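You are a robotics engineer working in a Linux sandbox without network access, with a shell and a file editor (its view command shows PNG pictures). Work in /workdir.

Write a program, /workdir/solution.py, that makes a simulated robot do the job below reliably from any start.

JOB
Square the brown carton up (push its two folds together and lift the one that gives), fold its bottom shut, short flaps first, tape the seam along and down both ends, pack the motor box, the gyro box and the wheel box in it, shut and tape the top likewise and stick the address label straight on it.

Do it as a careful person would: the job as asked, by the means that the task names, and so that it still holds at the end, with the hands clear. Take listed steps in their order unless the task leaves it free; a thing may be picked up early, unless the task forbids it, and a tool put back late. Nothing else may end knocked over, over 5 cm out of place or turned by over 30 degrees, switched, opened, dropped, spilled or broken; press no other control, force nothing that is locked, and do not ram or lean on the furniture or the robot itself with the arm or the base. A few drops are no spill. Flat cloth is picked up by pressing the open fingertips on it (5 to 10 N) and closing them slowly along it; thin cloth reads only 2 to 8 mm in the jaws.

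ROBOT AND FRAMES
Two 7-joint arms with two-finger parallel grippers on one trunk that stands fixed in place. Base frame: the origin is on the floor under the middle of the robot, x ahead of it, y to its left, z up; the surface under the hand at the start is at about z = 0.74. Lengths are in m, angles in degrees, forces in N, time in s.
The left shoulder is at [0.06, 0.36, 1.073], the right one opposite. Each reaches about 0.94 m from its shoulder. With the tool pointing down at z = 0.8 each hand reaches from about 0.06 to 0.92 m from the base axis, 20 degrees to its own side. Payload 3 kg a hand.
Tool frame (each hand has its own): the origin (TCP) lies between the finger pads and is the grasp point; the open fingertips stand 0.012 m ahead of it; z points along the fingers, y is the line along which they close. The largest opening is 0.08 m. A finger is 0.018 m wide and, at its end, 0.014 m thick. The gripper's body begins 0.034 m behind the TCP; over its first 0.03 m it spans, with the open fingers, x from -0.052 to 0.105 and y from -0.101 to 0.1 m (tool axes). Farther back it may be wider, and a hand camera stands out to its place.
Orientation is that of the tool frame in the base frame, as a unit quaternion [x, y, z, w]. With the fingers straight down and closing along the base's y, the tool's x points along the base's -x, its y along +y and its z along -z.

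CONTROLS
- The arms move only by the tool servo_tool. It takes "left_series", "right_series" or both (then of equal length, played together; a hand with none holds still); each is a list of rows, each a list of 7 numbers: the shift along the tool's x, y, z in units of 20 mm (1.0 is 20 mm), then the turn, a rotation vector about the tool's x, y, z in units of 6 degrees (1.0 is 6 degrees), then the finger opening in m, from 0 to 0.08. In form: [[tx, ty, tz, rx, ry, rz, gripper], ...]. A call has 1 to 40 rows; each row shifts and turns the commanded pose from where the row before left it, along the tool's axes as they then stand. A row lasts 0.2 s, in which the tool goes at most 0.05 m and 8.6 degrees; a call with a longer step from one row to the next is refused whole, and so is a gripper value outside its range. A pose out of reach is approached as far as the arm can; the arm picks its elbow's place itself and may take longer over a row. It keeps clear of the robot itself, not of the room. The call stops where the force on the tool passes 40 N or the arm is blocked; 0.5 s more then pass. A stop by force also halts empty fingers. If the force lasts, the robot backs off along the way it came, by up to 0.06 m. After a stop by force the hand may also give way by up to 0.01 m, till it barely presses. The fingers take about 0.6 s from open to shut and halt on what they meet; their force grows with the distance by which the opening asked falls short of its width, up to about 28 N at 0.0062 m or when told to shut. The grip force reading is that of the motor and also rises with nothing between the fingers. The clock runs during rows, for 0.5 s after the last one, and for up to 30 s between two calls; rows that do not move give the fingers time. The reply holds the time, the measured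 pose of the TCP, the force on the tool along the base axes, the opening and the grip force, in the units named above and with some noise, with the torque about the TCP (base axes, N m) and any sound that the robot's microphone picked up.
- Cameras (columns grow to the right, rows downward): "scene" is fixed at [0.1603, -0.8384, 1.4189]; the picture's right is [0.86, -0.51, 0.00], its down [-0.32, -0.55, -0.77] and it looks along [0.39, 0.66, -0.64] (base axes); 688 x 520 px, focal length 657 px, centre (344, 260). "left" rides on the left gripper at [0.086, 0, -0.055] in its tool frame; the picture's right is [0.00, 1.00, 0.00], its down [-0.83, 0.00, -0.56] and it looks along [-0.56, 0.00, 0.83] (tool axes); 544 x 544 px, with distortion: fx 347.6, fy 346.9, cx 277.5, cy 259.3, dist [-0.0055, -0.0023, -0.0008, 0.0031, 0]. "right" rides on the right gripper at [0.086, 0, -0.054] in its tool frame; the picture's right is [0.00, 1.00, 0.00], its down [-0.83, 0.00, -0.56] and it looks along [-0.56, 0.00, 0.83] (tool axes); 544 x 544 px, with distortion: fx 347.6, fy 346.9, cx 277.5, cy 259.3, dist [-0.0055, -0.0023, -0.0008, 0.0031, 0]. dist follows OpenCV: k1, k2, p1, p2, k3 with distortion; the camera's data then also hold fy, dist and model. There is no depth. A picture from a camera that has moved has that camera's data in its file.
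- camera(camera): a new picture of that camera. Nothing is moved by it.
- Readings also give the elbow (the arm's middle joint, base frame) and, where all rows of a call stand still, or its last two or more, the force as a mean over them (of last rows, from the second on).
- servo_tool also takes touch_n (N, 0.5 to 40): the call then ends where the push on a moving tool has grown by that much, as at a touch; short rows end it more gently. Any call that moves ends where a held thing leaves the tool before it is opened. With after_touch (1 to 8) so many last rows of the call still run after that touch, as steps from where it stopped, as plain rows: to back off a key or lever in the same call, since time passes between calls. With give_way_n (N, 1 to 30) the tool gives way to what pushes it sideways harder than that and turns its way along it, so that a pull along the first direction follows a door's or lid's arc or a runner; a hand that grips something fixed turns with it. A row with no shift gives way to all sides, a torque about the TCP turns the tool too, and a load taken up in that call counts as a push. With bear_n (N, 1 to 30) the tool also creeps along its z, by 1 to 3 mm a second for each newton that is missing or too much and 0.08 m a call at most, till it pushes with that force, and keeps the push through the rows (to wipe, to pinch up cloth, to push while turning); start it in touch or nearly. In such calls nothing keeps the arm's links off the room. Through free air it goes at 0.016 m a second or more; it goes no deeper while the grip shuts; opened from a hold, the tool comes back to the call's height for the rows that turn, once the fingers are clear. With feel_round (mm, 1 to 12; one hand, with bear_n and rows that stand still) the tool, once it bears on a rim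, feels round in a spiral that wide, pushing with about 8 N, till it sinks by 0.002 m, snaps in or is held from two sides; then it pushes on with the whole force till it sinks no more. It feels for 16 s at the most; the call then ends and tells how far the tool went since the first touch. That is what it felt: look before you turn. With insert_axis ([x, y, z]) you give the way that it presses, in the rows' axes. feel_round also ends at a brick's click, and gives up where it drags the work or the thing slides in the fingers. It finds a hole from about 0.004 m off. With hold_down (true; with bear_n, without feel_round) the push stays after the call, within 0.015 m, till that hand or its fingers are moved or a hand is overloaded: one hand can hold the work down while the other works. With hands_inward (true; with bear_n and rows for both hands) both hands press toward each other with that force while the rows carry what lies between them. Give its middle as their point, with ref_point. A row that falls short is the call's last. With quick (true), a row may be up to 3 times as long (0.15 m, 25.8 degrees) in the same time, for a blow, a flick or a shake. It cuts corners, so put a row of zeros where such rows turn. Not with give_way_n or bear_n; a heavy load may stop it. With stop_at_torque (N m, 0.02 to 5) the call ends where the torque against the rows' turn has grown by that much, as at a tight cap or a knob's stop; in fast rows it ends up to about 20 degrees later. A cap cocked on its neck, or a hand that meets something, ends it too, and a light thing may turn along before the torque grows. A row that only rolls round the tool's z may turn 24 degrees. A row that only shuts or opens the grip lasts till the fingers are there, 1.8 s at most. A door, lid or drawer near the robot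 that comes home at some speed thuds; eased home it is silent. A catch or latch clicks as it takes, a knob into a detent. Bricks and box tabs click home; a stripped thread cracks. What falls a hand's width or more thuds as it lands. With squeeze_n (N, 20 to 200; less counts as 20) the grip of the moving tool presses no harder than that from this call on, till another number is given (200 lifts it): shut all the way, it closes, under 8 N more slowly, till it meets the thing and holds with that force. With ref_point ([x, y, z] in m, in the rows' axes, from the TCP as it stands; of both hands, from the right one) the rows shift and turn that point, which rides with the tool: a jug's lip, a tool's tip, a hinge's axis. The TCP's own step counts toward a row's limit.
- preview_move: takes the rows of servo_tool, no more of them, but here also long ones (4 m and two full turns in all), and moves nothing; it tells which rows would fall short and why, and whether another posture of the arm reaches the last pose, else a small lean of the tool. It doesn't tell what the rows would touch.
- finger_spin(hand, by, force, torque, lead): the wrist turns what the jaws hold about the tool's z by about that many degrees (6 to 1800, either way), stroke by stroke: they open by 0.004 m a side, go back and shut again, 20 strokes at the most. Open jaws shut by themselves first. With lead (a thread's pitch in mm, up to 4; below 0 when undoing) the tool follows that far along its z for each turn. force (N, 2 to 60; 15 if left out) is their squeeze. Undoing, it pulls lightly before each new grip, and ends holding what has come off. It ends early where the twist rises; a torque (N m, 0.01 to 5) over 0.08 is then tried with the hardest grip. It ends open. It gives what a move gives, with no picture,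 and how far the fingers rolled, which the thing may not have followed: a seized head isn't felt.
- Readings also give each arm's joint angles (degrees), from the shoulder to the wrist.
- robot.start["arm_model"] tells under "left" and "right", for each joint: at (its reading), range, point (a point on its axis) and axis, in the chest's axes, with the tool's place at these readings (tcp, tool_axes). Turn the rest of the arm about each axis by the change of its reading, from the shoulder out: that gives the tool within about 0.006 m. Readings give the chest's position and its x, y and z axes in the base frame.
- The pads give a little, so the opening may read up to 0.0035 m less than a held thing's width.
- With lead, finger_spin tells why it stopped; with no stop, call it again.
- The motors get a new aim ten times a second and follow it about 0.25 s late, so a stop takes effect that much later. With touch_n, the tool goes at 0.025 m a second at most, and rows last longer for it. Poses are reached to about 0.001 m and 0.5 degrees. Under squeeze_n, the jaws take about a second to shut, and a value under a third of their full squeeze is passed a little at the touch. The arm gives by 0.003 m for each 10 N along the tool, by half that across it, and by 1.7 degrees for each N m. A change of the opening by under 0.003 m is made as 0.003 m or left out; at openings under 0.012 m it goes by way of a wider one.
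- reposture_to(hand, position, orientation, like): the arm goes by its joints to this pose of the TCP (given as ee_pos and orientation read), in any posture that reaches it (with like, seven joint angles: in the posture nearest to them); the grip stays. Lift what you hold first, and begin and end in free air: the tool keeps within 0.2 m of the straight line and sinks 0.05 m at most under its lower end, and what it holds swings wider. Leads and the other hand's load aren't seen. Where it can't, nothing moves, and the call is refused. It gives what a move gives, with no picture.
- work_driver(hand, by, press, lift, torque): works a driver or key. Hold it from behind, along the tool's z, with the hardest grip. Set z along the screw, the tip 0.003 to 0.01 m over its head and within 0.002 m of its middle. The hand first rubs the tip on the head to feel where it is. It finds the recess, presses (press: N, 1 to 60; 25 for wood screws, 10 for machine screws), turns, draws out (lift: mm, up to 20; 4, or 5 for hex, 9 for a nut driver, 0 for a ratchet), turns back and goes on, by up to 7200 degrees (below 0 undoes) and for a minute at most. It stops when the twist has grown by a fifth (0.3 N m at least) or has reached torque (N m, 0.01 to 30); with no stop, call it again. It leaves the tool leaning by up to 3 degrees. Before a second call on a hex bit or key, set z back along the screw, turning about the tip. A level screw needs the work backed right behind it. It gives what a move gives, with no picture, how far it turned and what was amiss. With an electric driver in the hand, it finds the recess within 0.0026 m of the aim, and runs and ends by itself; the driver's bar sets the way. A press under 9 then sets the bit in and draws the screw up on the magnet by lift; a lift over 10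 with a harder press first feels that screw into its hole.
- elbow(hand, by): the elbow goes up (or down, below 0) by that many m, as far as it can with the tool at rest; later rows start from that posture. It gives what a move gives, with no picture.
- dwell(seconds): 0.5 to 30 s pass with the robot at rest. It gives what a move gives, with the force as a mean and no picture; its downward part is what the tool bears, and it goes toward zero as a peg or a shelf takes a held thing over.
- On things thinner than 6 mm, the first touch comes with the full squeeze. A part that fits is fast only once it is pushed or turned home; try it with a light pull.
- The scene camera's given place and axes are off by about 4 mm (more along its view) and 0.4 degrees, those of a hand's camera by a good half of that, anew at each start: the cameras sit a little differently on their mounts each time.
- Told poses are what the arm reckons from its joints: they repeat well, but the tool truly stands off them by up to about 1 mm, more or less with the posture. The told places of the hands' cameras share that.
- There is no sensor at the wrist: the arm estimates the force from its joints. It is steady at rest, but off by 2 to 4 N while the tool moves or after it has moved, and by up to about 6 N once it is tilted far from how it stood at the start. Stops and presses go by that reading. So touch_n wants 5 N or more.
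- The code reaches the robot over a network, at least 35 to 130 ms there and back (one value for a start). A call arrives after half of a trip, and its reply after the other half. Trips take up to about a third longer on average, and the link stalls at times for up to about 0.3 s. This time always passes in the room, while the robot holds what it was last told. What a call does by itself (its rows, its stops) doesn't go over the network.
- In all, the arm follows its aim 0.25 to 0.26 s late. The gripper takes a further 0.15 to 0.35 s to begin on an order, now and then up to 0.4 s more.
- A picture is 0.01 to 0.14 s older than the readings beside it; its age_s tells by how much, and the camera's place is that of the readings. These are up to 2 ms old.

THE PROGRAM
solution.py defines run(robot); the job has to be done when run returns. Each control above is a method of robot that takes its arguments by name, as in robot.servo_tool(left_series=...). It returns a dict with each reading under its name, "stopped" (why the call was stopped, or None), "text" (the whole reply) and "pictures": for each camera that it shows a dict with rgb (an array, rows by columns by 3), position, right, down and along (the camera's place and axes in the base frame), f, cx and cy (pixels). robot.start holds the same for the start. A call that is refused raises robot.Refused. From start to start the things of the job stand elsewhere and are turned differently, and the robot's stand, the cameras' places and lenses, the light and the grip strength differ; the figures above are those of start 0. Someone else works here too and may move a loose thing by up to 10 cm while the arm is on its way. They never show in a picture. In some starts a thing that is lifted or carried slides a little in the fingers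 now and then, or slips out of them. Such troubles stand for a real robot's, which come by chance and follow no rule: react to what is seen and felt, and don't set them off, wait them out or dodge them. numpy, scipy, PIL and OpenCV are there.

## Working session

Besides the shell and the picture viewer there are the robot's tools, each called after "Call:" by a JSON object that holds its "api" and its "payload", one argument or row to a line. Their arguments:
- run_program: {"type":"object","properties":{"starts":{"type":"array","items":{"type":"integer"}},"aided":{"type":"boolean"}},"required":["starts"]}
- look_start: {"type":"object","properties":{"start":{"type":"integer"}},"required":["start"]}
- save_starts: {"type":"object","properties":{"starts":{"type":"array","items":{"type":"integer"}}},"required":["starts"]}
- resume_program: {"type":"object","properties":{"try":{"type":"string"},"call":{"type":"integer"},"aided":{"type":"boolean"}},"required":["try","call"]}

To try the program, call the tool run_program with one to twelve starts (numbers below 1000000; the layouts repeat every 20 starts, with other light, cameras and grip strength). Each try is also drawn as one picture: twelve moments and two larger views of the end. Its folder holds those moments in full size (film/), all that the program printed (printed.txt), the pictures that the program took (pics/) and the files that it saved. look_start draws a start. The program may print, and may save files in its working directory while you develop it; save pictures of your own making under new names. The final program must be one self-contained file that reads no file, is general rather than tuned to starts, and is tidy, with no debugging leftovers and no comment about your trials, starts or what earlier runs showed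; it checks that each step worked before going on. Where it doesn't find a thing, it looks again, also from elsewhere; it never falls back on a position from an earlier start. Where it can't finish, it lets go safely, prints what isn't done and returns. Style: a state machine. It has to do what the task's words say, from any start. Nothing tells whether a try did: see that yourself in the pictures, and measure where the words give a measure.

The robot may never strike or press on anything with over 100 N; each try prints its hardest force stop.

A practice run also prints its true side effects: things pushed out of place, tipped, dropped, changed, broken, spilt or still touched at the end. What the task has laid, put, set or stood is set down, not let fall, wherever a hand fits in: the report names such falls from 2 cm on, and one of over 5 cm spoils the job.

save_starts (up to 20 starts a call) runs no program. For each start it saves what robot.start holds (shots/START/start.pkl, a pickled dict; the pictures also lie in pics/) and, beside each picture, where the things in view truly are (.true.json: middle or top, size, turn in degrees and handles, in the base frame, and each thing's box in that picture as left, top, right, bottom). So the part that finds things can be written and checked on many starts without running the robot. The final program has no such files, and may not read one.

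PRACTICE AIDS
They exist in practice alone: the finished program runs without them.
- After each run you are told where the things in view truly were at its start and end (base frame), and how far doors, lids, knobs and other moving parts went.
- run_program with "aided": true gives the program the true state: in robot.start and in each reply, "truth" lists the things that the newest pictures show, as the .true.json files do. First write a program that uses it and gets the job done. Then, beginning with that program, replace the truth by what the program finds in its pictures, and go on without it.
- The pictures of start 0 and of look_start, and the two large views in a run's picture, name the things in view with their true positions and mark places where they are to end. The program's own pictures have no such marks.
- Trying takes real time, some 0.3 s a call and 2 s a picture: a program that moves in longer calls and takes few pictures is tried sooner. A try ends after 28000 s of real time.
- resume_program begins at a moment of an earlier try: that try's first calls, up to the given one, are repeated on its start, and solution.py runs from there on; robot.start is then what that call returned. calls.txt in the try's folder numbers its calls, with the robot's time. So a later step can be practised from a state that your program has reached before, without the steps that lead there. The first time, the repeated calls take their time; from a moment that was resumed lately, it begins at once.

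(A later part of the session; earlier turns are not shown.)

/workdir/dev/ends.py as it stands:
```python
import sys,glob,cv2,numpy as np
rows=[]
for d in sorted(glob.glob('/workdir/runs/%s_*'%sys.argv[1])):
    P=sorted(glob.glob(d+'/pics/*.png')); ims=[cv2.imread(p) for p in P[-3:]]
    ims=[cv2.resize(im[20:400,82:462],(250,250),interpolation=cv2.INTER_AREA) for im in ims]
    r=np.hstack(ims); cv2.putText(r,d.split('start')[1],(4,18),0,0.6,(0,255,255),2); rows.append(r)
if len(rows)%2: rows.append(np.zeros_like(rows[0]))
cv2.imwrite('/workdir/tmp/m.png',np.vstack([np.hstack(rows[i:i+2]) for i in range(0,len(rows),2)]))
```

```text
truly, at the start (base frame, m): brown carton middle [0.498, -0.193, 0.742], turned -116.0 degrees; motor box middle [0.344, 0.009, 0.758], turned -91.0 degrees; brown carton inside top [0.464, -0.176, 0.811], turned -116.0 degrees; gyro box middle [0.353, -0.082, 0.753], turned 95.0 degrees; wheel box middle [0.433, 0.055, 0.755], turned -95.0 degrees; address label middle [0.635, 0.0, 0.815], turned -68.0 degrees; brown carton back top flap middle [0.511, -0.349, 0.75], turned to 0.0 degrees (shut 90.0, open 0.0); brown carton right top flap middle [0.495, -0.372, 0.744], turned to -0.0 degrees (shut 90.0, open 0.0); brown carton back wall middle [0.44, -0.315, 0.75], turned to 178.0 degrees (shut 90.0, open 0.0); red tape gun middle [0.561, -0.511, 0.769], turned -2.0 degrees; brown carton front top flap middle [0.57, -0.228, 0.742], turned to 0.0 degrees (shut 90.0, open 0.0); brown carton right wall middle [0.428, -0.34, 0.744], turned to 2.0 degrees (shut 90.0, open 0.0); brown carton left top flap middle [0.578, -0.201, 0.748], turned to 0.0 degrees (shut 90.0, open 0.0); brown carton left wall middle [0.51, -0.168, 0.748], turned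 to 2.0 degrees (shut 90.0, open 0.0); brown carton back bottom flap middle [0.369, -0.28, 0.75], turned to 0.0 degrees (shut 90.0, open 0.0); brown carton right bottom flap middle [0.36, -0.307, 0.744], turned to -0.0 degrees (shut 90.0, open 0.0)
truly, at the end (base frame, m): brown carton middle [0.499, -0.147, 0.786], turned 18.0 degrees; address label middle [0.51, -0.181, 0.833], turned -72.0 degrees; red tape gun middle [0.551, -0.508, 0.769], turned -1.0 degrees; new propeller middle [0.499, -0.66, 0.765], turned 0.0 degrees; brown carton back top flap middle [0.533, -0.245, 0.831], turned to 89.9 degrees (shut 90.0, open 0.0); brown carton left top flap middle [0.461, -0.231, 0.827], turned to 89.8 degrees (shut 90.0, open 0.0); brown carton back wall middle [0.544, -0.278, 0.786], turned to 91.6 degrees (shut 90.0, open 0.0); thick washer middle [0.404, -0.752, 0.751], turned 90.0 degrees; brown carton left wall middle [0.429, -0.242, 0.786], turned to 88.4 degrees (shut 90.0, open 0.0); brown carton front top flap middle [0.509, -0.18, 0.831], turned to 90.2 degrees (shut 90.0, open 0.0); knurled nut middle [0.404, -0.804, 0.753], turned 90.0 degrees; brown carton right top flap middle [0.581, -0.194, 0.827], turned to 89.8 degrees (shut 90.0, open 0.0); label feeder middle [0.671, 0.015, 0.777], turned -68.0 degrees
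truly, parts that move: brown carton back top flap turns from 90 (shut) to 0 (open) degrees: 0 at the start, -84.1 to 90.4 on the way, 89.9 at the end; brown carton right top flap turns from 90 (shut) to 0 (open) degrees: -0 at the start, -0 to 102.3 on the way, 89.8 at the end; brown carton back wall turns from 90 (shut) to 0 (open) degrees: 178 at the start, 46.6 to 178 on the way, 91.6 at the end; brown carton front top flap turns from 90 (shut) to 0 (open) degrees: 0 at the start, -83.7 to 90.4 on the way, 90.2 at the end; brown carton right wall turns from 90 (shut) to 0 (open) degrees: 2 at the start, 2 to 133.4 on the way, 88.4 at the end; brown carton left top flap turns from 90 (shut) to 0 (open) degrees: 0 at the start, 0 to 103.7 on the way, 89.8 at the end; brown carton left wall turns from 90 (shut) to 0 (open) degrees: 2 at the start, 2 to 133.4 on the way, 88.4 at the end; brown carton back bottom flap turns from 90 (shut) to 0 (open) degrees: 0 at the start, -1.5 to 90.5 on the way, 90 at the end
The job is done.

start 219: the program ran to its end; ended at 1150 s after 561 calls; force stops 1, the hardest at 40 N; side effects: none; picture: runs/137_start219/film.png
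truly, at the start (base frame, m): motor box middle [0.37, 0.043, 0.758], turned 42.0 degrees; brown carton inside top [0.478, -0.194, 0.811], turned -22.0 degrees; gyro box middle [0.385, 0.213, 0.753], turned 41.0 degrees; wheel box middle [0.511, 0.178, 0.755], turned -134.0 degrees; address label middle [0.553, 0.053, 0.815], turned -109.0 degrees; label feeder middle [0.589, 0.04, 0.777], turned -109.0 degrees; brown carton back bottom flap middle [0.588, -0.283, 0.75], turned to 0.0 degrees (shut 90.0, open 0.0); red tape gun middle [0.548, -0.417, 0.769], turned 18.0 degrees; brown carton front bottom flap middle [0.463, -0.232, 0.742], turned to 0.0 degrees (shut 90.0, open 0.0); brown carton left bottom flap middle [0.439, -0.218, 0.748], turned to 0.0 degrees (shut 90.0, open 0.0); brown carton back wall middle [0.618, -0.21, 0.75], turned to 178.0 degrees (shut 90.0, open 0.0); brown carton left wall middle [0.467, -0.148, 0.748], turned to 2.0 degrees (shut 90.0, open 0.0); brown carton left top flap middle [0.496, -0.078, 0.748], turned to 0.0 degrees (shut 90.0, open 0.0); brown carton back top flap middle [0.648, -0.136, 0.75], turned to 0.0 degrees (shut 90.0, open 0.0); brown carton front top flap middle [0.523, -0.085, 0.742], turned to 0.0 degrees (shut 90.0, open 0.0); new propeller middle [0.499, -0.56, 0.765], turned 0.0 degrees
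truly, at the end (base frame, m): brown carton middle [0.432, -0.067, 0.786], turned 29.0 degrees; address label middle [0.447, -0.101, 0.833], turned -60.0 degrees; new propeller middle [0.499, -0.56, 0.765], turned 0.0 degrees; thick washer middle [0.404, -0.652, 0.751], turned 90.0 degrees; red tape gun middle [0.553, -0.414, 0.769], turned 19.0 degrees; knurled nut middle [0.404, -0.704, 0.753], turned 90.0 degrees; label feeder middle [0.589, 0.04, 0.777], turned -109.0 degrees; spinner cone middle [0.404, -0.764, 0.771], turned 90.0 degrees; brown carton front top flap middle [0.449, -0.097, 0.831], turned to 90.0 degrees (shut 90.0, open 0.0); brown carton right top flap middle [0.522, -0.097, 0.827], turned to 89.7 degrees (shut 90.0, open 0.0); brown carton back top flap middle [0.485, -0.157, 0.831], turned to 89.7 degrees (shut 90.0, open 0.0); brown carton right wall middle [0.552, -0.08, 0.786], turned to 88.7 degrees (shut 90.0, open 0.0); brown carton back wall middle [0.501, -0.187, 0.786], turned to 91.3 degrees (shut 90.0, open 0.0)
truly, parts that move: brown carton back bottom flap turns from 90 (shut) to 0 (open) degrees: 0 at the start, -1.6 to 90.5 on the way, 90 at the end; brown carton front bottom flap turns from 90 (shut) to 0 (open) degrees: 0 at the start, 0 to 90.5 on the way, 90 at the end; brown carton left bottom flap turns from 90 (shut) to 0 (open) degrees: 0 at the start, 0 to 154.9 on the way, 89.7 at the end; brown carton back wall turns from 90 (shut) to 0 (open) degrees: 178 at the start, 45.7 to 178 on the way, 91.3 at the end; brown carton left wall turns from 90 (shut) to 0 (open) degrees: 2 at the start, 2 to 134.3 on the way, 88.7 at the end; brown carton left top flap turns from 90 (shut) to 0 (open) degrees: 0 at the start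, 0 to 103.9 on the way, 89.7 at the end; brown carton back top flap turns from 90 (shut) to 0 (open) degrees: 0 at the start, -83.8 to 90.4 on the way, 89.7 at the end; brown carton front top flap turns from 90 (shut) to 0 (open) degrees: 0 at the start, -85 to 90.4 on the way, 90 at the end
take_gun: a move was stopped in row 9 (left hand): the force on the tool passed its limit at 40 N
tape: a thing has slipped out of the fingers
put_gun_back: the tape gun was not found
find_gun: the tape gun was not found
The job is done.

start 220: the program ran to its end; ended at 988 s after 461 calls; force stops 1, the hardest at 40 N; side effects: none; picture: runs/137_start220/film.png
truly, at the start (base frame, m): brown carton middle [0.479, -0.247, 0.742], turned -110.0 degrees; motor box middle [0.318, -0.075, 0.758], turned 129.0 degrees; brown carton inside top [0.443, -0.234, 0.811], turned -110.0 degrees; gyro box middle [0.344, 0.023, 0.753], turned 149.0 degrees; wheel box middle [0.497, -0.043, 0.755], turned 80.0 degrees; address label middle [0.575, -0.051, 0.815], turned -88.0 degrees; brown carton back top flap middle [0.507, -0.401, 0.75], turned to 0.0 degrees (shut 90.0, open 0.0); brown carton right top flap middle [0.494, -0.426, 0.744], turned to -0.0 degrees (shut 90.0, open 0.0); red tape gun middle [0.544, -0.534, 0.769], turned -4.0 degrees; brown carton back wall middle [0.433, -0.374, 0.75], turned to 178.0 degrees (shut 90.0, open 0.0); brown carton right wall middle [0.423, -0.4, 0.744], turned to 2.0 degrees (shut 90.0, open 0.0); brown carton back bottom flap middle [0.358, -0.347, 0.75], turned to 0.0 degrees (shut 90.0, open 0.0); label feeder middle [0.613, -0.049, 0.777], turned -88.0 degrees; brown carton right bottom flap middle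 [0.352, -0.374, 0.744], turned to -0.0 degrees (shut 90.0, open 0.0); brown carton front top flap middle [0.553, -0.274, 0.742], turned to 0.0 degrees (shut 90.0, open 0.0); brown carton left top flap middle [0.559, -0.247, 0.748], turned to 0.0 degrees (shut 90.0, open 0.0)
truly, at the end (base frame, m): brown carton middle [0.454, -0.21, 0.786], turned 29.0 degrees; address label middle [0.469, -0.246, 0.833], turned -59.0 degrees; red tape gun middle [0.54, -0.531, 0.769], turned -3.0 degrees; brown carton left top flap middle [0.434, -0.299, 0.827], turned to 89.8 degrees (shut 90.0, open 0.0); brown carton back top flap middle [0.507, -0.299, 0.831], turned to 89.9 degrees (shut 90.0, open 0.0); brown carton left wall middle [0.404, -0.317, 0.786], turned to 88.6 degrees (shut 90.0, open 0.0); brown carton back wall middle [0.524, -0.329, 0.786], turned to 91.4 degrees (shut 90.0, open 0.0); new propeller middle [0.449, -0.71, 0.765], turned 0.0 degrees; brown carton front top flap middle [0.471, -0.24, 0.831], turned to 90.2 degrees (shut 90.0, open 0.0); brown carton right top flap middle [0.544, -0.24, 0.827], turned to 89.9 degrees (shut 90.0, open 0.0); brown carton right wall middle [0.574, -0.223, 0.786], turned to 88.6 degrees (shut 90.0, open 0.0); thick washer middle [0.354, -0.802, 0.751], turned 90.0 degrees
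truly, parts that move: brown carton back top flap turns from 90 (shut) to 0 (open) degrees: 0 at the start, -84.4 to 90.4 on the way, 89.9 at the end; brown carton right top flap turns from 90 (shut) to 0 (open) degrees: -0 at the start, -0 to 101.8 on the way, 89.9 at the end; brown carton back wall turns from 90 (shut) to 0 (open) degrees: 178 at the start, 46.1 to 178 on the way, 91.4 at the end; brown carton right wall turns from 90 (shut) to 0 (open) degrees: 2 at the start, 2 to 133.9 on the way, 88.6 at the end; brown carton back bottom flap turns from 90 (shut) to 0 (open) degrees: 0 at the start, -1.6 to 90.4 on the way, 90 at the end; brown carton right bottom flap turns from 90 (shut) to 0 (open) degrees: -0 at the start, -0 to 150.2 on the way, 89.7 at the end; brown carton front top flap turns from 90 (shut) to 0 (open) degrees: 0 at the start, -84.9 to 90.4 on the way, 90.2 at the end; brown carton left top flap turns from 90 (shut) to 0 (open) degrees: 0 at the start, 0 to 98.8 on the way, 89.8 at the end
The job is done.

start 221: the program ran to its end; ended at 974 s after 462 calls; force stops 0; side effects: none; picture: runs/137_start221/film.png
truly, at the start (base frame, m): brown carton middle [0.47, -0.267, 0.742], turned -1.0 degrees; motor box middle [0.328, -0.058, 0.758], turned 0.0 degrees; brown carton inside top [0.469, -0.306, 0.811], turned -1.0 degrees; gyro box middle [0.294, 0.057, 0.753], turned -123.0 degrees; wheel box middle [0.472, -0.012, 0.755], turned -122.0 degrees; address label middle [0.593, -0.069, 0.815], turned -91.0 degrees; brown carton left bottom flap middle [0.441, -0.342, 0.748], turned to 0.0 degrees (shut 90.0, open 0.0); label feeder middle [0.631, -0.069, 0.777], turned -91.0 degrees; brown carton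 front bottom flap middle [0.468, -0.346, 0.742], turned to 0.0 degrees (shut 90.0, open 0.0); brown carton left wall middle [0.442, -0.267, 0.748], turned to 2.0 degrees (shut 90.0, open 0.0); brown carton back bottom flap middle [0.603, -0.349, 0.75], turned to 0.0 degrees (shut 90.0, open 0.0); red tape gun middle [0.541, -0.554, 0.769], turned 10.0 degrees; brown carton back wall middle [0.605, -0.27, 0.75], turned to 178.0 degrees (shut 90.0, open 0.0); brown carton left top flap middle [0.443, -0.192, 0.748], turned to 0.0 degrees (shut 90.0, open 0.0); brown carton front top flap middle [0.471, -0.188, 0.742], turned to 0.0 degrees (shut 90.0, open 0.0); brown carton back top flap middle [0.606, -0.19, 0.75], turned to 0.0 degrees (shut 90.0, open 0.0)
truly, at the end (base frame, m): brown carton middle [0.462, -0.211, 0.786], turned 29.0 degrees; address label middle [0.485, -0.24, 0.833], turned -61.0 degrees; red tape gun middle [0.532, -0.553, 0.769], turned 10.0 degrees; brown carton left top flap middle [0.442, -0.301, 0.827], turned to 89.9 degrees (shut 90.0, open 0.0); brown carton back top flap middle [0.516, -0.301, 0.831], turned to 89.9 degrees (shut 90.0, open 0.0); brown carton left wall middle [0.412, -0.318, 0.786], turned to 88.5 degrees (shut 90.0, open 0.0); brown carton back wall middle [0.532, -0.331, 0.786], turned to 91.5 degrees (shut 90.0, open 0.0); new propeller middle [0.449, -0.71, 0.765], turned 0.0 degrees; brown carton front top flap middle [0.479, -0.241, 0.831], turned to 90.2 degrees (shut 90.0, open 0.0); brown carton right top flap middle [0.552, -0.242, 0.827], turned to 89.9 degrees (shut 90.0, open 0.0); yellow video lead middle [0.63, 0.375, 0.743]; brown carton right wall middle [0.582, -0.224, 0.786], turned to 88.5 degrees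 (shut 90.0, open 0.0); thick washer middle [0.354, -0.802, 0.751], turned 90.0 degrees
truly, parts that move: brown carton left bottom flap turns from 90 (shut) to 0 (open) degrees: 0 at the start, 0 to 155.4 on the way, 89.7 at the end; brown carton front bottom flap turns from 90 (shut) to 0 (open) degrees: 0 at the start, 0 to 90.5 on the way, 90 at the end; brown carton left wall turns from 90 (shut) to 0 (open) degrees: 2 at the start, 2 to 134 on the way, 88.5 at the end; brown carton back bottom flap turns from 90 (shut) to 0 (open) degrees: 0 at the start, -1.6 to 90.4 on the way, 90 at the end; brown carton back wall turns from 90 (shut) to 0 (open) degrees: 178 at the start, 46 to 178 on the way, 91.5 at the end; brown carton left top flap turns from 90 (shut) to 0 (open) degrees: 0 at the start, 0 to 98.3 on the way, 89.9 at the end; brown carton front top flap turns from 90 (shut) to 0 (open) degrees: 0 at the start, -84.5 to 90.4 on the way, 90.2 at the end; brown carton back top flap turns from 90 (shut) to 0 (open) degrees: 0 at the start, -84.9 to 90.4 on the way, 89.9 at the end
The job is done.

start 222: the program ran to its end; ended at 969 s after 438 calls; force stops 1, the hardest at 40 N; side effects: none; picture: runs/137_start222/film.png
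truly, at the start (base frame, m): brown carton inside top [0.501, -0.103, 0.811], turned -80.0 degrees; gyro box middle [0.455, 0.21, 0.753], turned 88.0 degrees; wheel box middle [0.644, 0.141, 0.755], turned 132.0 degrees; address label middle [0.699, 0.009, 0.815], turned -102.0 degrees; red tape gun middle [0.566, -0.394, 0.769], turned 18.0 degrees; brown carton back wall middle [0.563, -0.229, 0.75], turned to 178.0 degrees (shut 90.0, open 0.0); brown carton back top flap middle [0.641, -0.214, 0.75], turned to 0.0 degrees (shut 90.0, open 0.0); brown carton back bottom flap middle [0.486, -0.243, 0.75], turned to 0.0 degrees (shut 90.0, open 0.0); new propeller middle [0.549, -0.56, 0.765], turned 0.0 degrees; brown carton front top flap middle [0.617, -0.082, 0.742], turned to 0.0 degrees (shut 90.0, open 0.0); brown carton left wall middle [0.534, -0.069, 0.748], turned to 2.0 degrees (shut 90.0, open 0.0); brown carton front bottom flap middle [0.461, -0.11, 0.742], turned to 0.0 degrees (shut 90.0, open 0.0); brown carton left top flap middle [0.608, -0.055, 0.748], turned to 0.0 degrees (shut 90.0, open 0.0); brown carton left bottom flap middle [0.46, -0.082, 0.748], turned to 0.0 degrees (shut 90.0, open 0.0); carton leaflet middle [0.926, -0.155, 0.873], turned -91.0 degrees; yellow video lead middle [0.73, 0.525, 0.743]
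truly, at the end (base frame, m): brown carton middle [0.465, -0.071, 0.786], turned 18.0 degrees; address label middle [0.484, -0.101, 0.833], turned -71.0 degrees; new propeller middle [0.549, -0.56, 0.765], turned 0.0 degrees; thick washer middle [0.454, -0.652, 0.751], turned 90.0 degrees; knurled nut middle [0.454, -0.704, 0.753], turned 90.0 degrees; red tape gun middle [0.574, -0.388, 0.769], turned 18.0 degrees; spinner cone middle [0.454, -0.764, 0.771], turned 90.0 degrees; brown carton front top flap middle [0.476, -0.104, 0.831], turned to 90.2 degrees (shut 90.0, open 0.0); brown carton back top flap middle [0.5, -0.169, 0.831], turned to 89.9 degrees (shut 90.0, open 0.0); brown carton back wall middle [0.511, -0.202, 0.786], turned to 91.5 degrees (shut 90.0, open 0.0); brown carton left top flap middle [0.428, -0.155, 0.827], turned to 89.9 degrees (shut 90.0, open 0.0)
truly, parts that move: brown carton back wall turns from 90 (shut) to 0 (open) degrees: 178 at the start, 46.4 to 178 on the way, 91.5 at the end; brown carton back top flap turns from 90 (shut) to 0 (open) degrees: 0 at the start, -85 to 90.4 on the way, 89.9 at the end; brown carton back bottom flap turns from 90 (shut) to 0 (open) degrees: 0 at the start, -1.6 to 90.4 on the way, 90 at the end; brown carton front top flap turns from 90 (shut) to 0 (open) degrees: 0 at the start, -84.8 to 90.4 on the way, 90.2 at the end; brown carton left wall turns from 90 (shut) to 0 (open) degrees: 2 at the start, 2 to 133.6 on the way, 88.5 at the end; brown carton front bottom flap turns from 90 (shut) to 0 (open) degrees: 0 at the start, 0 to 90.5 on the way, 90 at the end; brown carton left top flap turns from 90 (shut) to 0 (open) degrees: 0 at the start, 0 to 103.9 on the way, 89.9 at the end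; brown carton left bottom flap turns from 90 (shut) to 0 (open) degrees: 0 at the start, 0 to 155.7 on the way, 89.7 at the end
The job is done.

start 223: the program ran to its end; ended at 1074 s after 529 calls; force stops 0; side effects: none; picture: runs/137_start223/film.png
truly, at the start (base frame, m): brown carton middle [0.412, -0.197, 0.742], turned -111.0 degrees; motor box middle [0.349, -0.014, 0.758], turned 5.0 degrees; brown carton inside top [0.376, -0.184, 0.811], turned -111.0 degrees; gyro box middle [0.351, 0.104, 0.753], turned -38.0 degrees; wheel box middle [0.46, 0.068, 0.755], turned 69.0 degrees; address label middle [0.558, -0.007, 0.815], turned -116.0 degrees; label feeder middle [0.592, -0.024, 0.777], turned -116.0 degrees; brown carton back top flap middle [0.438, -0.352, 0.75], turned to 0.0 degrees (shut 90.0, open 0.0); red tape gun middle [0.437, -0.499, 0.769], turned -7.0 degrees; brown carton front top flap middle [0.486, -0.225, 0.742], turned to 0.0 degrees (shut 90.0, open 0.0); brown carton left top flap middle [0.492, -0.198, 0.748], turned to 0.0 degrees (shut 90.0, open 0.0); carton leaflet middle [0.802, -0.236, 0.873], turned -85.0 degrees; brown carton back wall middle [0.364, -0.324, 0.75], turned to 178.0 degrees (shut 90.0, open 0.0); brown carton left wall middle [0.422, -0.172, 0.748], turned to 2.0 degrees (shut 90.0, open 0.0); brown carton back bottom flap middle [0.29, -0.295, 0.75], turned to 0.0 degrees (shut 90.0, open 0.0); yellow video lead middle [0.63, 0.425, 0.743]
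truly, at the end (base frame, m): brown carton middle [0.46, -0.192, 0.786], turned 28.0 degrees; address label middle [0.494, -0.214, 0.833], turned -62.0 degrees; red tape gun middle [0.427, -0.496, 0.769], turned -7.0 degrees; new propeller middle [0.449, -0.66, 0.765], turned 0.0 degrees; brown carton left top flap middle [0.438, -0.281, 0.827], turned to 89.9 degrees (shut 90.0, open 0.0); brown carton back top flap middle [0.512, -0.282, 0.831], turned to 90.0 degrees (shut 90.0, open 0.0); brown carton left wall middle [0.408, -0.298, 0.786], turned to 88.5 degrees (shut 90.0, open 0.0); brown carton back wall middle [0.528, -0.312, 0.786], turned to 91.5 degrees (shut 90.0, open 0.0); brown carton front top flap middle [0.476, -0.222, 0.831], turned to 90.2 degrees (shut 90.0, open 0.0); brown carton right top flap middle [0.549, -0.223, 0.827], turned to 89.9 degrees (shut 90.0, open 0.0); thick washer middle [0.354, -0.752, 0.751], turned 90.0 degrees; label feeder middle [0.592, -0.024, 0.777], turned -116.0 degrees; knurled nut middle [0.354, -0.804, 0.753], turned 90.0 degrees
truly, parts that move: brown carton back top flap turns from 90 (shut) to 0 (open) degrees: 0 at the start, -85.3 to 90.4 on the way, 90 at the end; brown carton front top flap turns from 90 (shut) to 0 (open) degrees: 0 at the start, -84.1 to 90.4 on the way, 90.2 at the end; brown carton left top flap turns from 90 (shut) to 0 (open) degrees: 0 at the start, 0 to 99.9 on the way, 89.9 at the end; brown carton back wall turns from 90 (shut) to 0 (open) degrees: 178 at the start, 45.9 to 178 on the way, 91.5 at the end; brown carton left wall turns from 90 (shut) to 0 (open) degrees: 2 at the start, 2 to 134.1 on the way, 88.5 at the end; brown carton back bottom flap turns from 90 (shut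) to 0 (open) degrees: 0 at the start, -1.6 to 90.4 on the way, 90 at the end; brown carton left bottom flap turns from 90 (shut) to 0 (open) degrees: 0 at the start, 0 to 156.7 on the way, 89.7 at the end; brown carton front bottom flap turns from 90 (shut) to 0 (open) degrees: 0 at the start, 0 to 90.5 on the way, 90 at the end
pack: a thing has slipped out of the fingers
release_label: a move was stopped in row 1 (left hand): the held thing left the tool
The job is done.
```

```bash
cd /workdir && cp solution.py versions/v2_run137.py && rm -rf src_old_137 && cp -r src src_old_137 && python3 dev/ends.py 137
```

```text
(no output)
```

View /workdir/tmp/m.png

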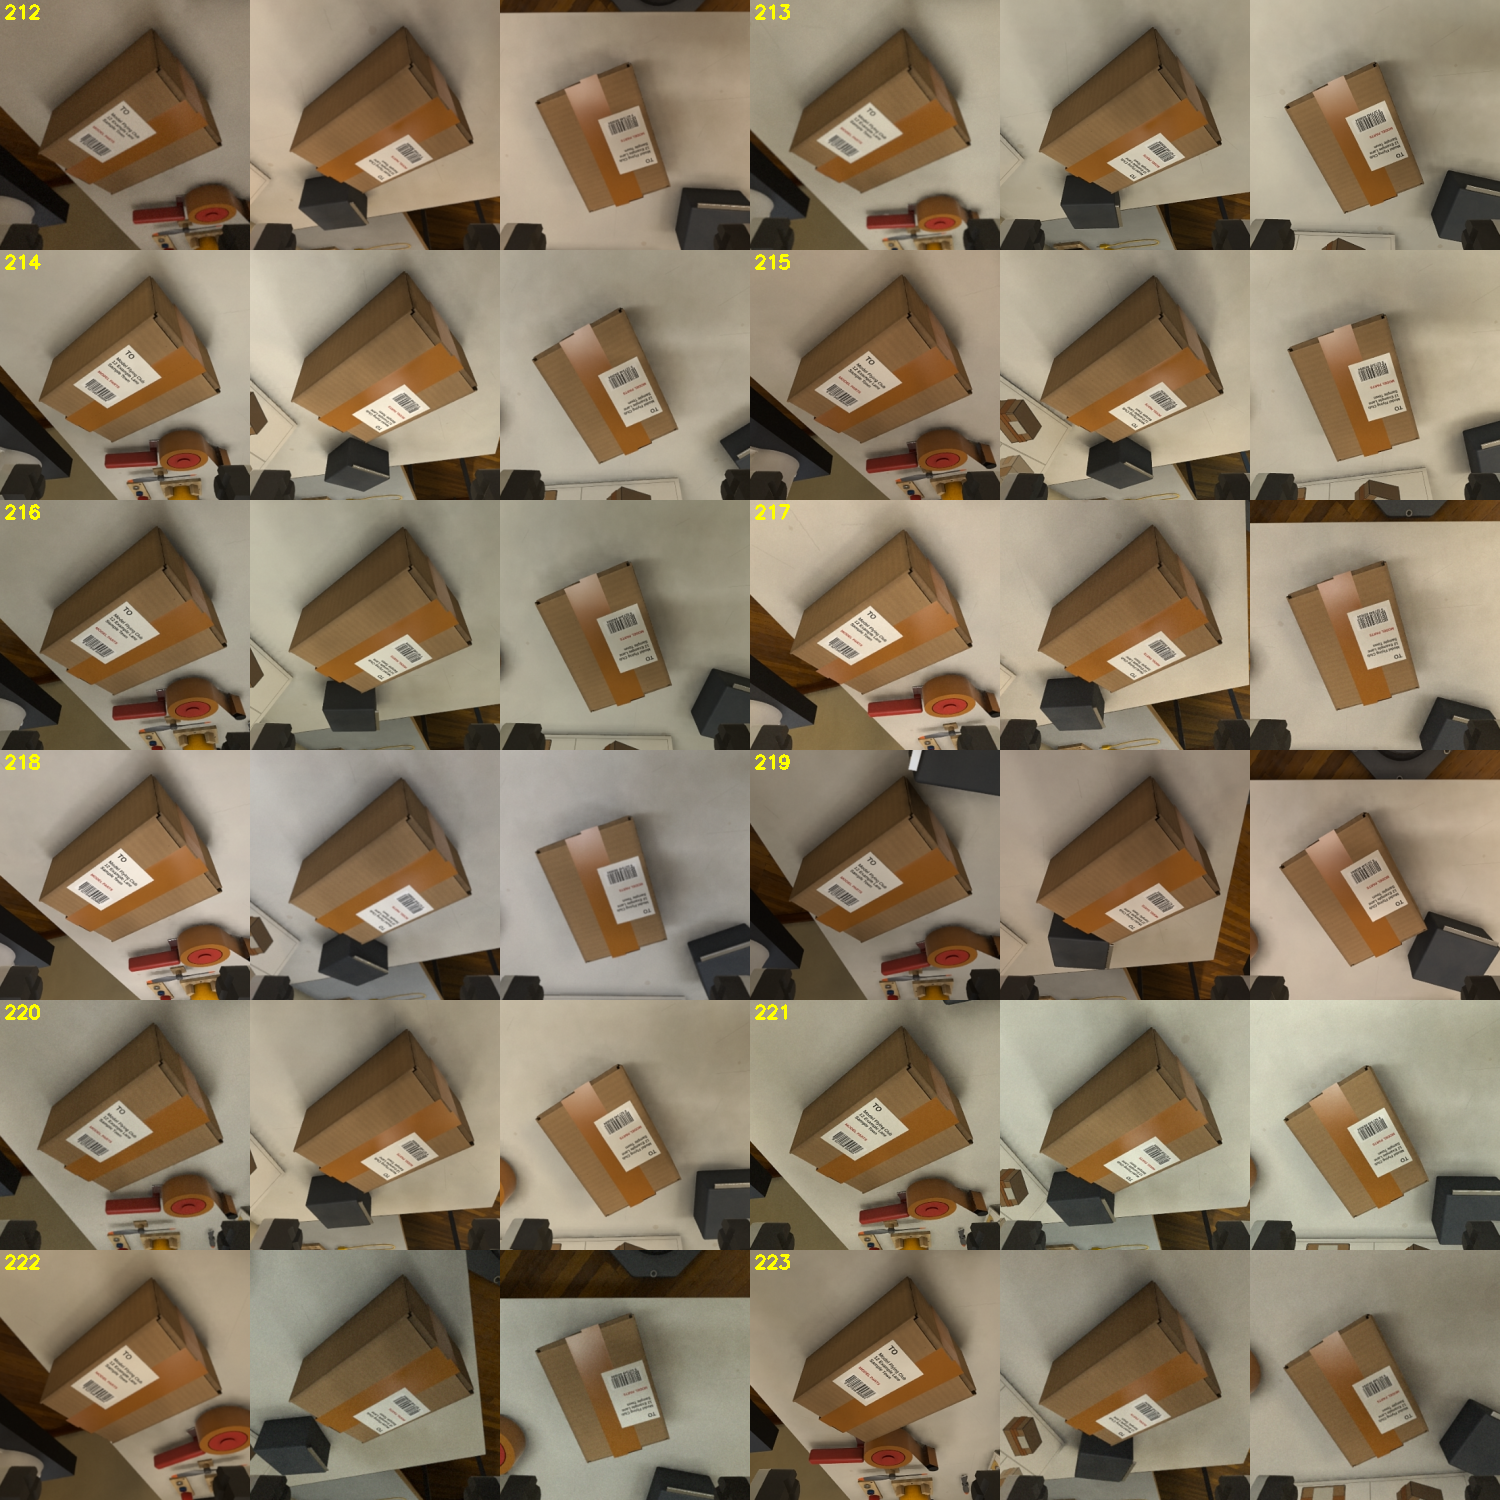

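```bash
cd /workdir && sed -n 1,420p src/f_job.py
```

```text
# ---------------------------------------------------------------- the job

def station(x, z, lean, lever=0.0):
    return vec(x, z, lean, lever)


class Roller:
    """Leads the tape gun's roller over the carton and learns from its touch where it truly is.

    A station tells where the roller is, how the gun leans, and by what angle the hand is turned on beyond that.
    That levers the handle in the jaws, which is the only way to press hard enough on an end wall.
    """

    def __init__(self, arms, carton, grip, start):
        self.arms, self.carton, self.grip, self.station = arms, carton, grip, station(*start)
        self.skew = np.clip(handy_yaw(carton.p) - carton.yaw, 0, 12)
        self.slid = 0.0  # how much farther the gun sticks out of the hand than it should
        self.gap = arms.gap(RIGHT)
        self.lever = np.interp(arms.reading[RIGHT + "_finger_force"], (20, 29), (17, 6))

    def go(self, *stops):
        stops = [station(*stop) for stop in stops]
        way = [self.carton @ gun_at(x, z, lean, self.skew) @ self.grip.shifted(-self.slid * X) @ twist(Z, lever)
               for x, z, lean, lever in close_stations(self.station, *stops)]
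        self.station = stops[-1]
        self.arms.persist({RIGHT: way + way[-1:]}, tries=2)

    def give(self):
        """How far the roller stays behind its aim, in the carton's axes."""
        roller = self.grip.inverse()(ROLLER)
        return (self.arms.pose(RIGHT)(roller) - self.arms.aim[RIGHT](roller)) @ self.carton.R

    def bear(self, give):
        """Presses the roller on the lid till the arm and the jaws together give by that much."""
        for _ in range(7):
            levered = (self.arms.gap(RIGHT) - self.gap) / FINGER_WIDTH
            excess = self.give()[2] + levered * abs((gun_at(*self.station[:3]) @ self.grip).p[0] - self.station[0]) - give
            if abs(excess) < 0.001:
                return
            self.slid += np.clip(excess, -0.0055, 0.012) / cos(self.station[2])
            self.go(self.station + station(-0.0015, 0, 0))
        raise Trouble("the roller did not find the lid")

    def roll_on_wall(self, x, start, stop, lean):
        """Rolls from start to stop on an end wall, ever harder till the tape is heard to unwind."""
        for _ in range(3):
            self.go((x, start, lean, np.sign(x) * (self.lever - 4)))
            self.arms.heard = ""
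            self.go((x, stop, lean, np.sign(x) * self.lever))
            if "rip" in self.arms.heard:
                return
            self.lever += 4
        raise Trouble("the tape did not stick")

    def climb(self, goal):
        """Leads the roller over the far edge to that x: upward while it is held back, else onward."""
        for _ in range(14):
            if self.give()[0] > 0.003:
                self.slid += 0.003
                self.go(self.station)
            elif self.station[0] > goal:
                self.go(self.station - station(0.004, 0, 0))
            else:
                return
        raise Trouble("the roller did not get over the edge")

    def cut(self):
        """Tips the gun forward till its blade is heard to part the tape."""
        x, z, lean, lever = self.station
        self.arms.heard = ""
        for by in range(8, 29, 4):
            self.go((x, z - 0.0004 * (by + 2), lean + by, lever - by / 8))
            if "snap" in self.arms.heard:
                return
        raise Trouble("the tape was not cut")

    def leave(self):
        """Takes the gun off the carton, up and to the right."""
        x, z, lean, _ = self.station
        clear = x + math.copysign(0.022, x) * (z < LID)
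        self.go((clear, z, lean), (clear, LID + 0.05, 0.6 * lean), (np.clip(x, -LENGTH, LENGTH), LID + 0.08, 0))
        self.arms.shift([RIGHT], vec(-x, -0.15, 0))


STEPS = ("square the carton up", "fold the bottom shut", "tape the bottom", *(f"pack the {name}" for name in BOXES),
         "fold the top shut", "tape the top", "stick the label on")
MOST_TROUBLES = 5  # in one state at one stage of the job


class Job:
    """The state machine. A state looks, checks the step before it, does its own and returns the next state.

    After trouble the job goes on with self.fallback, which is the same state unless that has named another.
    """

    def __init__(self, robot):
        self.arms = Arms(robot)
        self.mount_errors = dict.fromkeys(HANDS, ORIGIN)
        self.whites = dict.fromkeys(HANDS)
        self.room = self.flat = self.tube = self.shear = self.carton = self.flaps = self.bench = self.fallback = None
        self.floor = 0.0  # how much higher the left hand has found the table
        self.end = "bottom"
        self.stacks = {-1: 0.0, 1: 0.0}  # of boxes at the carton's near and far ends
        self.done = set()
        self.visits, self.troubles = Counter(), Counter()
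        self.visit = 0

    def run(self):
        state = self.survey
        while state:
            state = self.step(state)
        self.let_go()
        undone = [step for step in STEPS if step not in self.done]
        if self.room and self.room.gun_away:
            undone.append("put the tape gun back")
        print("Not done: " + ", ".join(undone) + "." if undone else "The job is done.")

    def step(self, state):
        stage = state.__name__, self.end, sum(step.startswith("pack") for step in self.done)
        self.visits[stage] += 1
        self.visit, self.fallback = self.visits[stage], state
        try:
            return state()
        except (Trouble, ValueError) as trouble:
            print(f"{state.__name__}: {trouble}")
            self.troubles[stage] += 1
            return self.fallback if self.troubles[stage] < MOST_TROUBLES else None

    def let_go(self):
        """Sets down what a hand still holds and takes the hands away."""
        with suppress(Trouble):
            self.arms.set_down(HANDS)
        with suppress(Trouble):
            self.arms.park()

    # -- looking

    def picture(self, hand):
        arms = self.arms
        arms.dwell(0.5)
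        view = View(arms.robot.camera(camera=hand)["pictures"][hand], arms.pose(hand), arms.gap(hand), self.whites[hand])
        self.whites[hand] = view.white
        return view.correct(self.mount_errors[hand])

    def look(self, viewpoints):
        self.arms.set_down(viewpoints)
        self.arms.travel({hand: within_reach(hand, pose) for hand, pose in viewpoints.items()}, opening=0.08)
        return [self.picture(hand) for hand in viewpoints]

    def overview(self):
        """Views of the whole table, by the hands in turn, and from elsewhere at each visit."""
        aside = (0, 0.05, -0.05)[(self.visit - 1) % 3]
        return [view for x, elevation in ((0.45, 84), (0.66, 78))
                for view in self.look({hand: viewpoint(vec(x, y + aside, TABLE), 180, elevation, 0.5)
                                       for hand, y in ((LEFT, 0.06), (RIGHT, -0.34))})]

    def search(self, name, shapes, ys):
        """The key of the shape in which a thing has come to rest beside the carton, and its pose."""
        room = self.room

        def of_table(views):
            self.arms.park()
            return [view.without_floor(room.front, room.left) for view in views]

        def likeliest(views, xs, ys):
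            carton = map(self.carton, carton_shape(self.carton.p[2] - TABLE, 0, self.flaps.values()))
            for part in [*carton, *(block.outline() for block in room.box_blocks(name))]:
                for view in views:
                    view.hide(part)
            return find_likeliest(views, shapes, xs, ys)

        views = of_table(self.overview())
        self.carton, self.flaps = find_carton(views, self.carton, self.flaps)
        x, y, _ = likeliest(views, (room.front, room.leaflet.p[0] + 0.05), ys)[1].p
        views = [view for attempt in range(3) for view in self.look({LEFT if y > -0.15 else RIGHT: above((x, y), attempt)})]
        return likeliest(of_table(views), (x - 0.1, x + 0.1), (y - 0.1, y + 0.1))

    def seek(self, viewpoints, finder):
        """What the finder sees from the first of a few viewpoints that shows it."""
        for attempt in range(2):
            with suppress(Unseen):
                return finder(self.look(viewpoints(attempt)))
        return finder(self.look(viewpoints(2)))

    def see(self, hand, shape, last_seen):
        return self.seek(lambda attempt: {hand: above(last_seen(shape.mark), attempt)},
                         lambda views: find_near(views, shape, last_seen))

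    def see_flat(self):
        self.flat = self.seek(lambda attempt: {RIGHT: above(self.flat.p + 0.03 * X, attempt)}, find_flat)
        return self.flat

    def see_tube(self):
        guess = self.tube
        self.tube, self.shear = self.seek(lambda attempt: around(guess, attempt), lambda views: find_tube(views, guess))
        return self.tube

    def see_carton(self):
        for _ in range(2):
            guess = self.carton
            self.carton, self.flaps = self.seek(lambda attempt: around(guess, attempt),
                                                lambda views: find_carton(views, guess, self.flaps))
            if apart(guess, self.carton) < 0.04:
                break
        return self.carton

    def check(self, condition, trouble, fallback):
        if not condition:
            self.fallback = fallback
            raise Trouble(trouble)

    # -- moving

    def work(self, frame, beats, **options):
        return self.arms.move(at(frame, beats), **options)

    def reach(self, frame, beat, **options):
        self.arms.travel({hand: frame @ pose for hand, pose in beat.items()}, **options)

    def carry(self, frames, beat, **options):
        """Moves a frame through those poses while the hands keep their places in it."""
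        self.arms.move({hand: [frame @ pose for frame in frames] for hand, pose in beat.items()}, **options)

    def check_clamp(self):
        expect(self.arms.squeeze() > 0.002, "the carton is not between the hands", Lost)

    def slide(self, hand, way, touch):
        """From just above, presses the fingertips on a thing and draws it along; touch is the hand's pose in its frame."""
        self.carry([way[0].shifted(0.003 * Z)], {hand: touch}, step=0.012)
        self.carry([way[0].shifted(-0.004 * Z)], {hand: touch}, step=0.003)
        self.arms.persist({hand: [frame.shifted(-0.004 * Z) @ touch for frame in between(way)]}, step=0.009)
        self.arms.shift([hand], 0.04 * Z, step=0.015)

    def shift_box(self, name, way, touch, opening):
        self.arms.travel({LEFT: (way[0] @ touch).shifted(0.05 * Z)}, opening=opening)
        find_again([self.picture(LEFT)], self.room.box_shape(name), self.room.boxes[name])
        self.slide(LEFT, way, touch)
        self.room.boxes[name] = self.see(LEFT, self.room.box_shape(name), way[-1])

    # -- states: making ready

    def survey(self):
        views = self.overview()
        for hand, own in zip(HANDS, (views[0::2], views[1::2])):
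            error = find_mount_error(own)
            self.mount_errors[hand] = self.mount_errors[hand] + error
            for view in own:
                view.correct(error)
        front, left = find_table(views)
        self.flat = find_flat(views)
        self.room = Room(front, left, find_leaflet(views, front), find(views, GUN, WORK_X, (-0.7, -0.2)),
                         find(views, FEEDER, WORK_X, (-0.25, 0.35)),
                         {name: find(views, box_shape(name, size), WORK_X, (-0.3, 0.35)) for name, size in BOXES.items()})
        self.arms.park()
        return self.make_room

    def make_room(self):
        self.fallback = self.survey
        shift = self.visit <= 6 and self.room.box_in_the_way(self.flat)
        if not shift:
            self.arms.park([LEFT])
            return self.place_flat
        self.shift_box(*shift)
        return self.make_room

    def place_flat(self):
        self.fallback = self.survey
        flat = self.see_flat()
        way = [level(flat), *self.room.place_to_square(flat).way]
        if apart(flat, way[-1]) < 0.004 and flat.angle_to(way[-1]) < 2 or self.visit > 6:
            return self.square_up
        touch = Pose(vec(0, 0, TABLE + 0.023), turned(Z, -way[0].blend(way[-1], 0.5).yaw) @ DOWN)
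        self.arms.travel({RIGHT: (way[0] @ touch).shifted(0.05 * Z)}, opening=0.08)
        find_again([self.picture(RIGHT)], FLAT, flat, 0.025)
        last = way[-1].p - way[-2].p
        beyond = place(*(way[-1].p + last * 0.003 / max(np.linalg.norm(last), 0.003)),
                       way[-1].yaw + np.clip(wrap(way[-1].yaw - way[0].yaw), -3, 3))
        self.slide(RIGHT, way + [beyond], touch)
        self.flat = way[-1].shifted(TABLE * Z)
        return self.place_flat

    # -- states: squaring the carton and standing it up

    def square_up(self):
        flat = self.flat
        self.fallback = self.survey
        self.reach(flat.shifted(0.05 * Z), beside_both_folds(), opening=0.04)
        find_again([self.picture(hand) for hand in HANDS], FLAT, flat)
        self.work(flat.shifted(0.008 * Z), [beside_both_folds()], step=0.02)
        self.work(flat, [beside_both_folds()], step=0.003)
        self.work(flat, [{LEFT: backstop(-0.007)}], step=0.0015, touch_n=6)
        self.floor = (flat.inverse() @ self.arms.aim[LEFT]).p[2] - backstop().p[2] + 0.0003
        return self.open_up(flat, FLAT_ANGLE)

    def square_again(self):
        """Takes the folds up again at the angle at which the walls have stayed."""
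        angle, self.fallback = 90 - self.shear, self.place_tube
        flat = level(self.tube) @ place(WIDTH * (1 - cos(angle)) - riding(angle)[0], 0, TABLE)
        self.arms.park()
        self.reach(flat.shifted(0.14 * Z), beside_both_folds(angle), opening=0.04)
        self.work(flat, [beside_both_folds(angle)], step=0.012)
        self.work(flat, [beside_both_folds(angle, 0.006)], step=0.004)
        return self.open_up(flat, angle)

    def open_up(self, flat, start):
        """Pushes the folds together, lifts the right one and leans the tube past square, since it springs back."""
        arms = self.arms
        self.tube, self.fallback = flat @ TUBE_ON_FLAT, self.place_tube
        try:
            self.work(flat, [at_both_folds(start, self.floor)], step=0.004)
            for first, last, step in ((FLAT_ANGLE, 48, 2), (48, 58, 1), (58, 68, 1), (68, 98, 2)):
                if last > start:
                    beats = [at_both_folds(angle, self.floor) for angle in span(max(first, start), last, step)]
                    arms.persist(at(flat, beats), tries=4)
            self.work(flat, backing_off(self.floor + 0.014), step=0.03)
            self.work(flat, [{LEFT: on_top_wall(99, rise)[LEFT]} for rise in (0.02, 0.001)], step=0.006)
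            self.work(flat, [on_top_wall(angle) for angle in span(99, OVERBEND, 2)])
            arms.dwell(10)
            self.work(flat, [on_top_wall(angle, 0.008 * ramp(angle, 125, 95)) for angle in span(OVERBEND, 95, 4)])
        finally:
            away = {hand: [arms.aim[hand].shifted(flat.R @ vec(-0.035 * SIDE[hand], 0, 0.025))] for hand in HANDS}
            arms.move(away, step=0.006)
        return self.place_tube

    def place_tube(self):
        self.fallback = self.turn_to_bench if self.carton else self.survey
        tube = self.see_tube()
        self.check(self.shear < 11, "the carton is not square", self.square_again)
        self.done.add("square the carton up")
        self.fallback = self.place_tube
        goal = self.room.place_to_tip(tube).way[0].shifted(ON_SIDE * Z)
        if apart(tube, goal) < 0.004 and tube.angle_to(goal) < 2 or self.visit > 2:
            return self.stand_up
        self.arms.park()
        self.reach(tube, tube_hold(0.025, 0.06), opening=HOLD_OPENING)
        with self.arms.undone_on_trouble():
            self.work(tube, [tube_hold(0.015)], step=0.02)
            self.work(tube, [tube_hold(-0.004)], step=0.004)
            self.check_clamp()
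            self.carry(between([tube, tube.shifted(0.09 * Z), goal.shifted(0.09 * Z)]), tube_hold(-0.004))
            self.check_clamp()
            self.work(goal, [tube_hold(-0.004, 0.012)], step=0.012)
            self.work(goal, [tube_hold(-0.004)], step=0.004)
        self.tube = goal
        self.work(goal, [tube_hold(0.015)], step=0.006)
        self.work(goal, [tube_hold(0.025, 0.06)])
        return self.place_tube

    def stand_up(self):
        tube, goal = self.tube, self.room.place_to_stand().way[0].shifted(ON_FLAPS * Z)
        lifted, stood = tube.shifted(0.12 * Z), goal @ twist(X, -90)
        self.carton, self.flaps, self.fallback = goal @ twist(Z, 180), dict.fromkeys(FLAPS, 0), self.place_tube
        self.arms.park()
        self.reach(tube.shifted(0.1 * Z), tube_clamp(0.03), opening=CLAMP_OPENING)
        with self.arms.undone_on_trouble():
            self.work(tube, [tube_clamp(0.018)], step=0.025)
            self.work(tube, [tube_clamp(-0.004)], step=0.004)
            self.work(lifted, [tube_clamp(-0.004)], step=0.012)
            self.check_clamp()
            self.carry([lifted.blend(goal.shifted(0.08 * Z), share) @ twist(X, -90 * share) for share in span(0, 1, 1 / 18)],
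                       tube_clamp(-0.004))
            self.check_clamp()
            self.work(stood.shifted(0.015 * Z), [tube_clamp(-0.004)], step=0.015)
            self.work(stood, [tube_clamp(-0.004)], step=0.005)
        self.fallback = self.turn_to_bench
        self.work(stood, [tube_clamp(0.018)], step=0.006)
        self.work(stood.shifted(0.15 * Z), [tube_clamp(0.05)])
        self.arms.park()
        return self.turn_to_bench

    def turn_to_bench(self):
        arms, carton = self.arms, self.see_carton()
        bench = self.bench = self.bench or self.room.bench("bottom").way[0].shifted(ON_FLAPS * Z)
        if apart(carton, bench) < 0.012 and carton.angle_to(bench) < 5 or self.visit > 4:
            return self.fold_short_flaps
        arms.travel({LEFT: PARK[LEFT], RIGHT: carton @ flap_pinch(0.06)}, opening=0.04)
        with arms.undone_on_trouble():
            self.work(carton, [{RIGHT: flap_pinch()}], step=0.02)
            arms.grip(RIGHT, 0)
            self.carry([carton, *between([carton, bench])], {RIGHT: flap_pinch(0.012)})
            self.work(bench, [{RIGHT: flap_pinch()}], step=0.004)
        self.carton = bench
        arms.grip(RIGHT, 0.025)
        self.work(bench, [{RIGHT: flap_pinch(0.07)}])
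        return self.turn_to_bench

    # -- states: shutting an end

    def folded(self, *flaps):
        return all(self.flaps[flap] > 25 for flap in flaps)

    def fold_short_flaps(self):
        arms = self.arms
        carton = self.see_carton() if self.end == "top" or self.visit > 1 else self.carton
        arc, way = [(0.005, 0.047), (0.021, 0.036)], [(0.03, 0.023), (0.03, -0.007)]
        if self.end == "bottom":
            way += [(0.026, -0.022), (0.02, -0.03), (0.014, -0.034)]
        arms.park()
        high = carton @ on_short_flaps(-0.018, 0.17 + 0.02 * self.visit)[RIGHT]
        arms.reposture(RIGHT, within_reach(RIGHT, high), ELBOW_OUT)
        self.reach(carton, on_short_flaps(-0.018, 0.1), opening=SHORT_OPENING, height=0)
        with arms.undone_on_trouble():
            self.work(carton, [on_short_flaps(-0.018, 0.052)], step=0.02)
            self.work(carton, [on_short_flaps(*stop) for stop in arc + way], step=0.005)
        arms.dwell(6)
        self.work(carton, [on_short_flaps(*stop) for stop in way[::-1]], step=0.008)
        self.work(carton, [on_short_flaps(0.03, 0.055), on_short_flaps(-0.01, 0.1)])
        arms.travel({LEFT: PARK[LEFT]}, height=0)
        self.flaps.update(far=60, near=60)
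        return self.fold_long_flaps

    def fold_long_flaps(self):
        arms, carton = self.arms, self.see_carton()
        self.check(self.folded("far", "near"), "a short flap stayed up", self.fold_short_flaps)
        first = max(min(self.flaps["left"], self.flaps["right"], 0) - 14, -85)
        over, beside = on_long_flaps(first, 0.08, 0.018), on_long_flaps(first, 0, 0.018 * ramp(first, -40, -70))
        sweep = [on_long_flaps(angle) for angle in span(first - 1, 55, 5)]
        arms.park()
        if self.end == "bottom":
```

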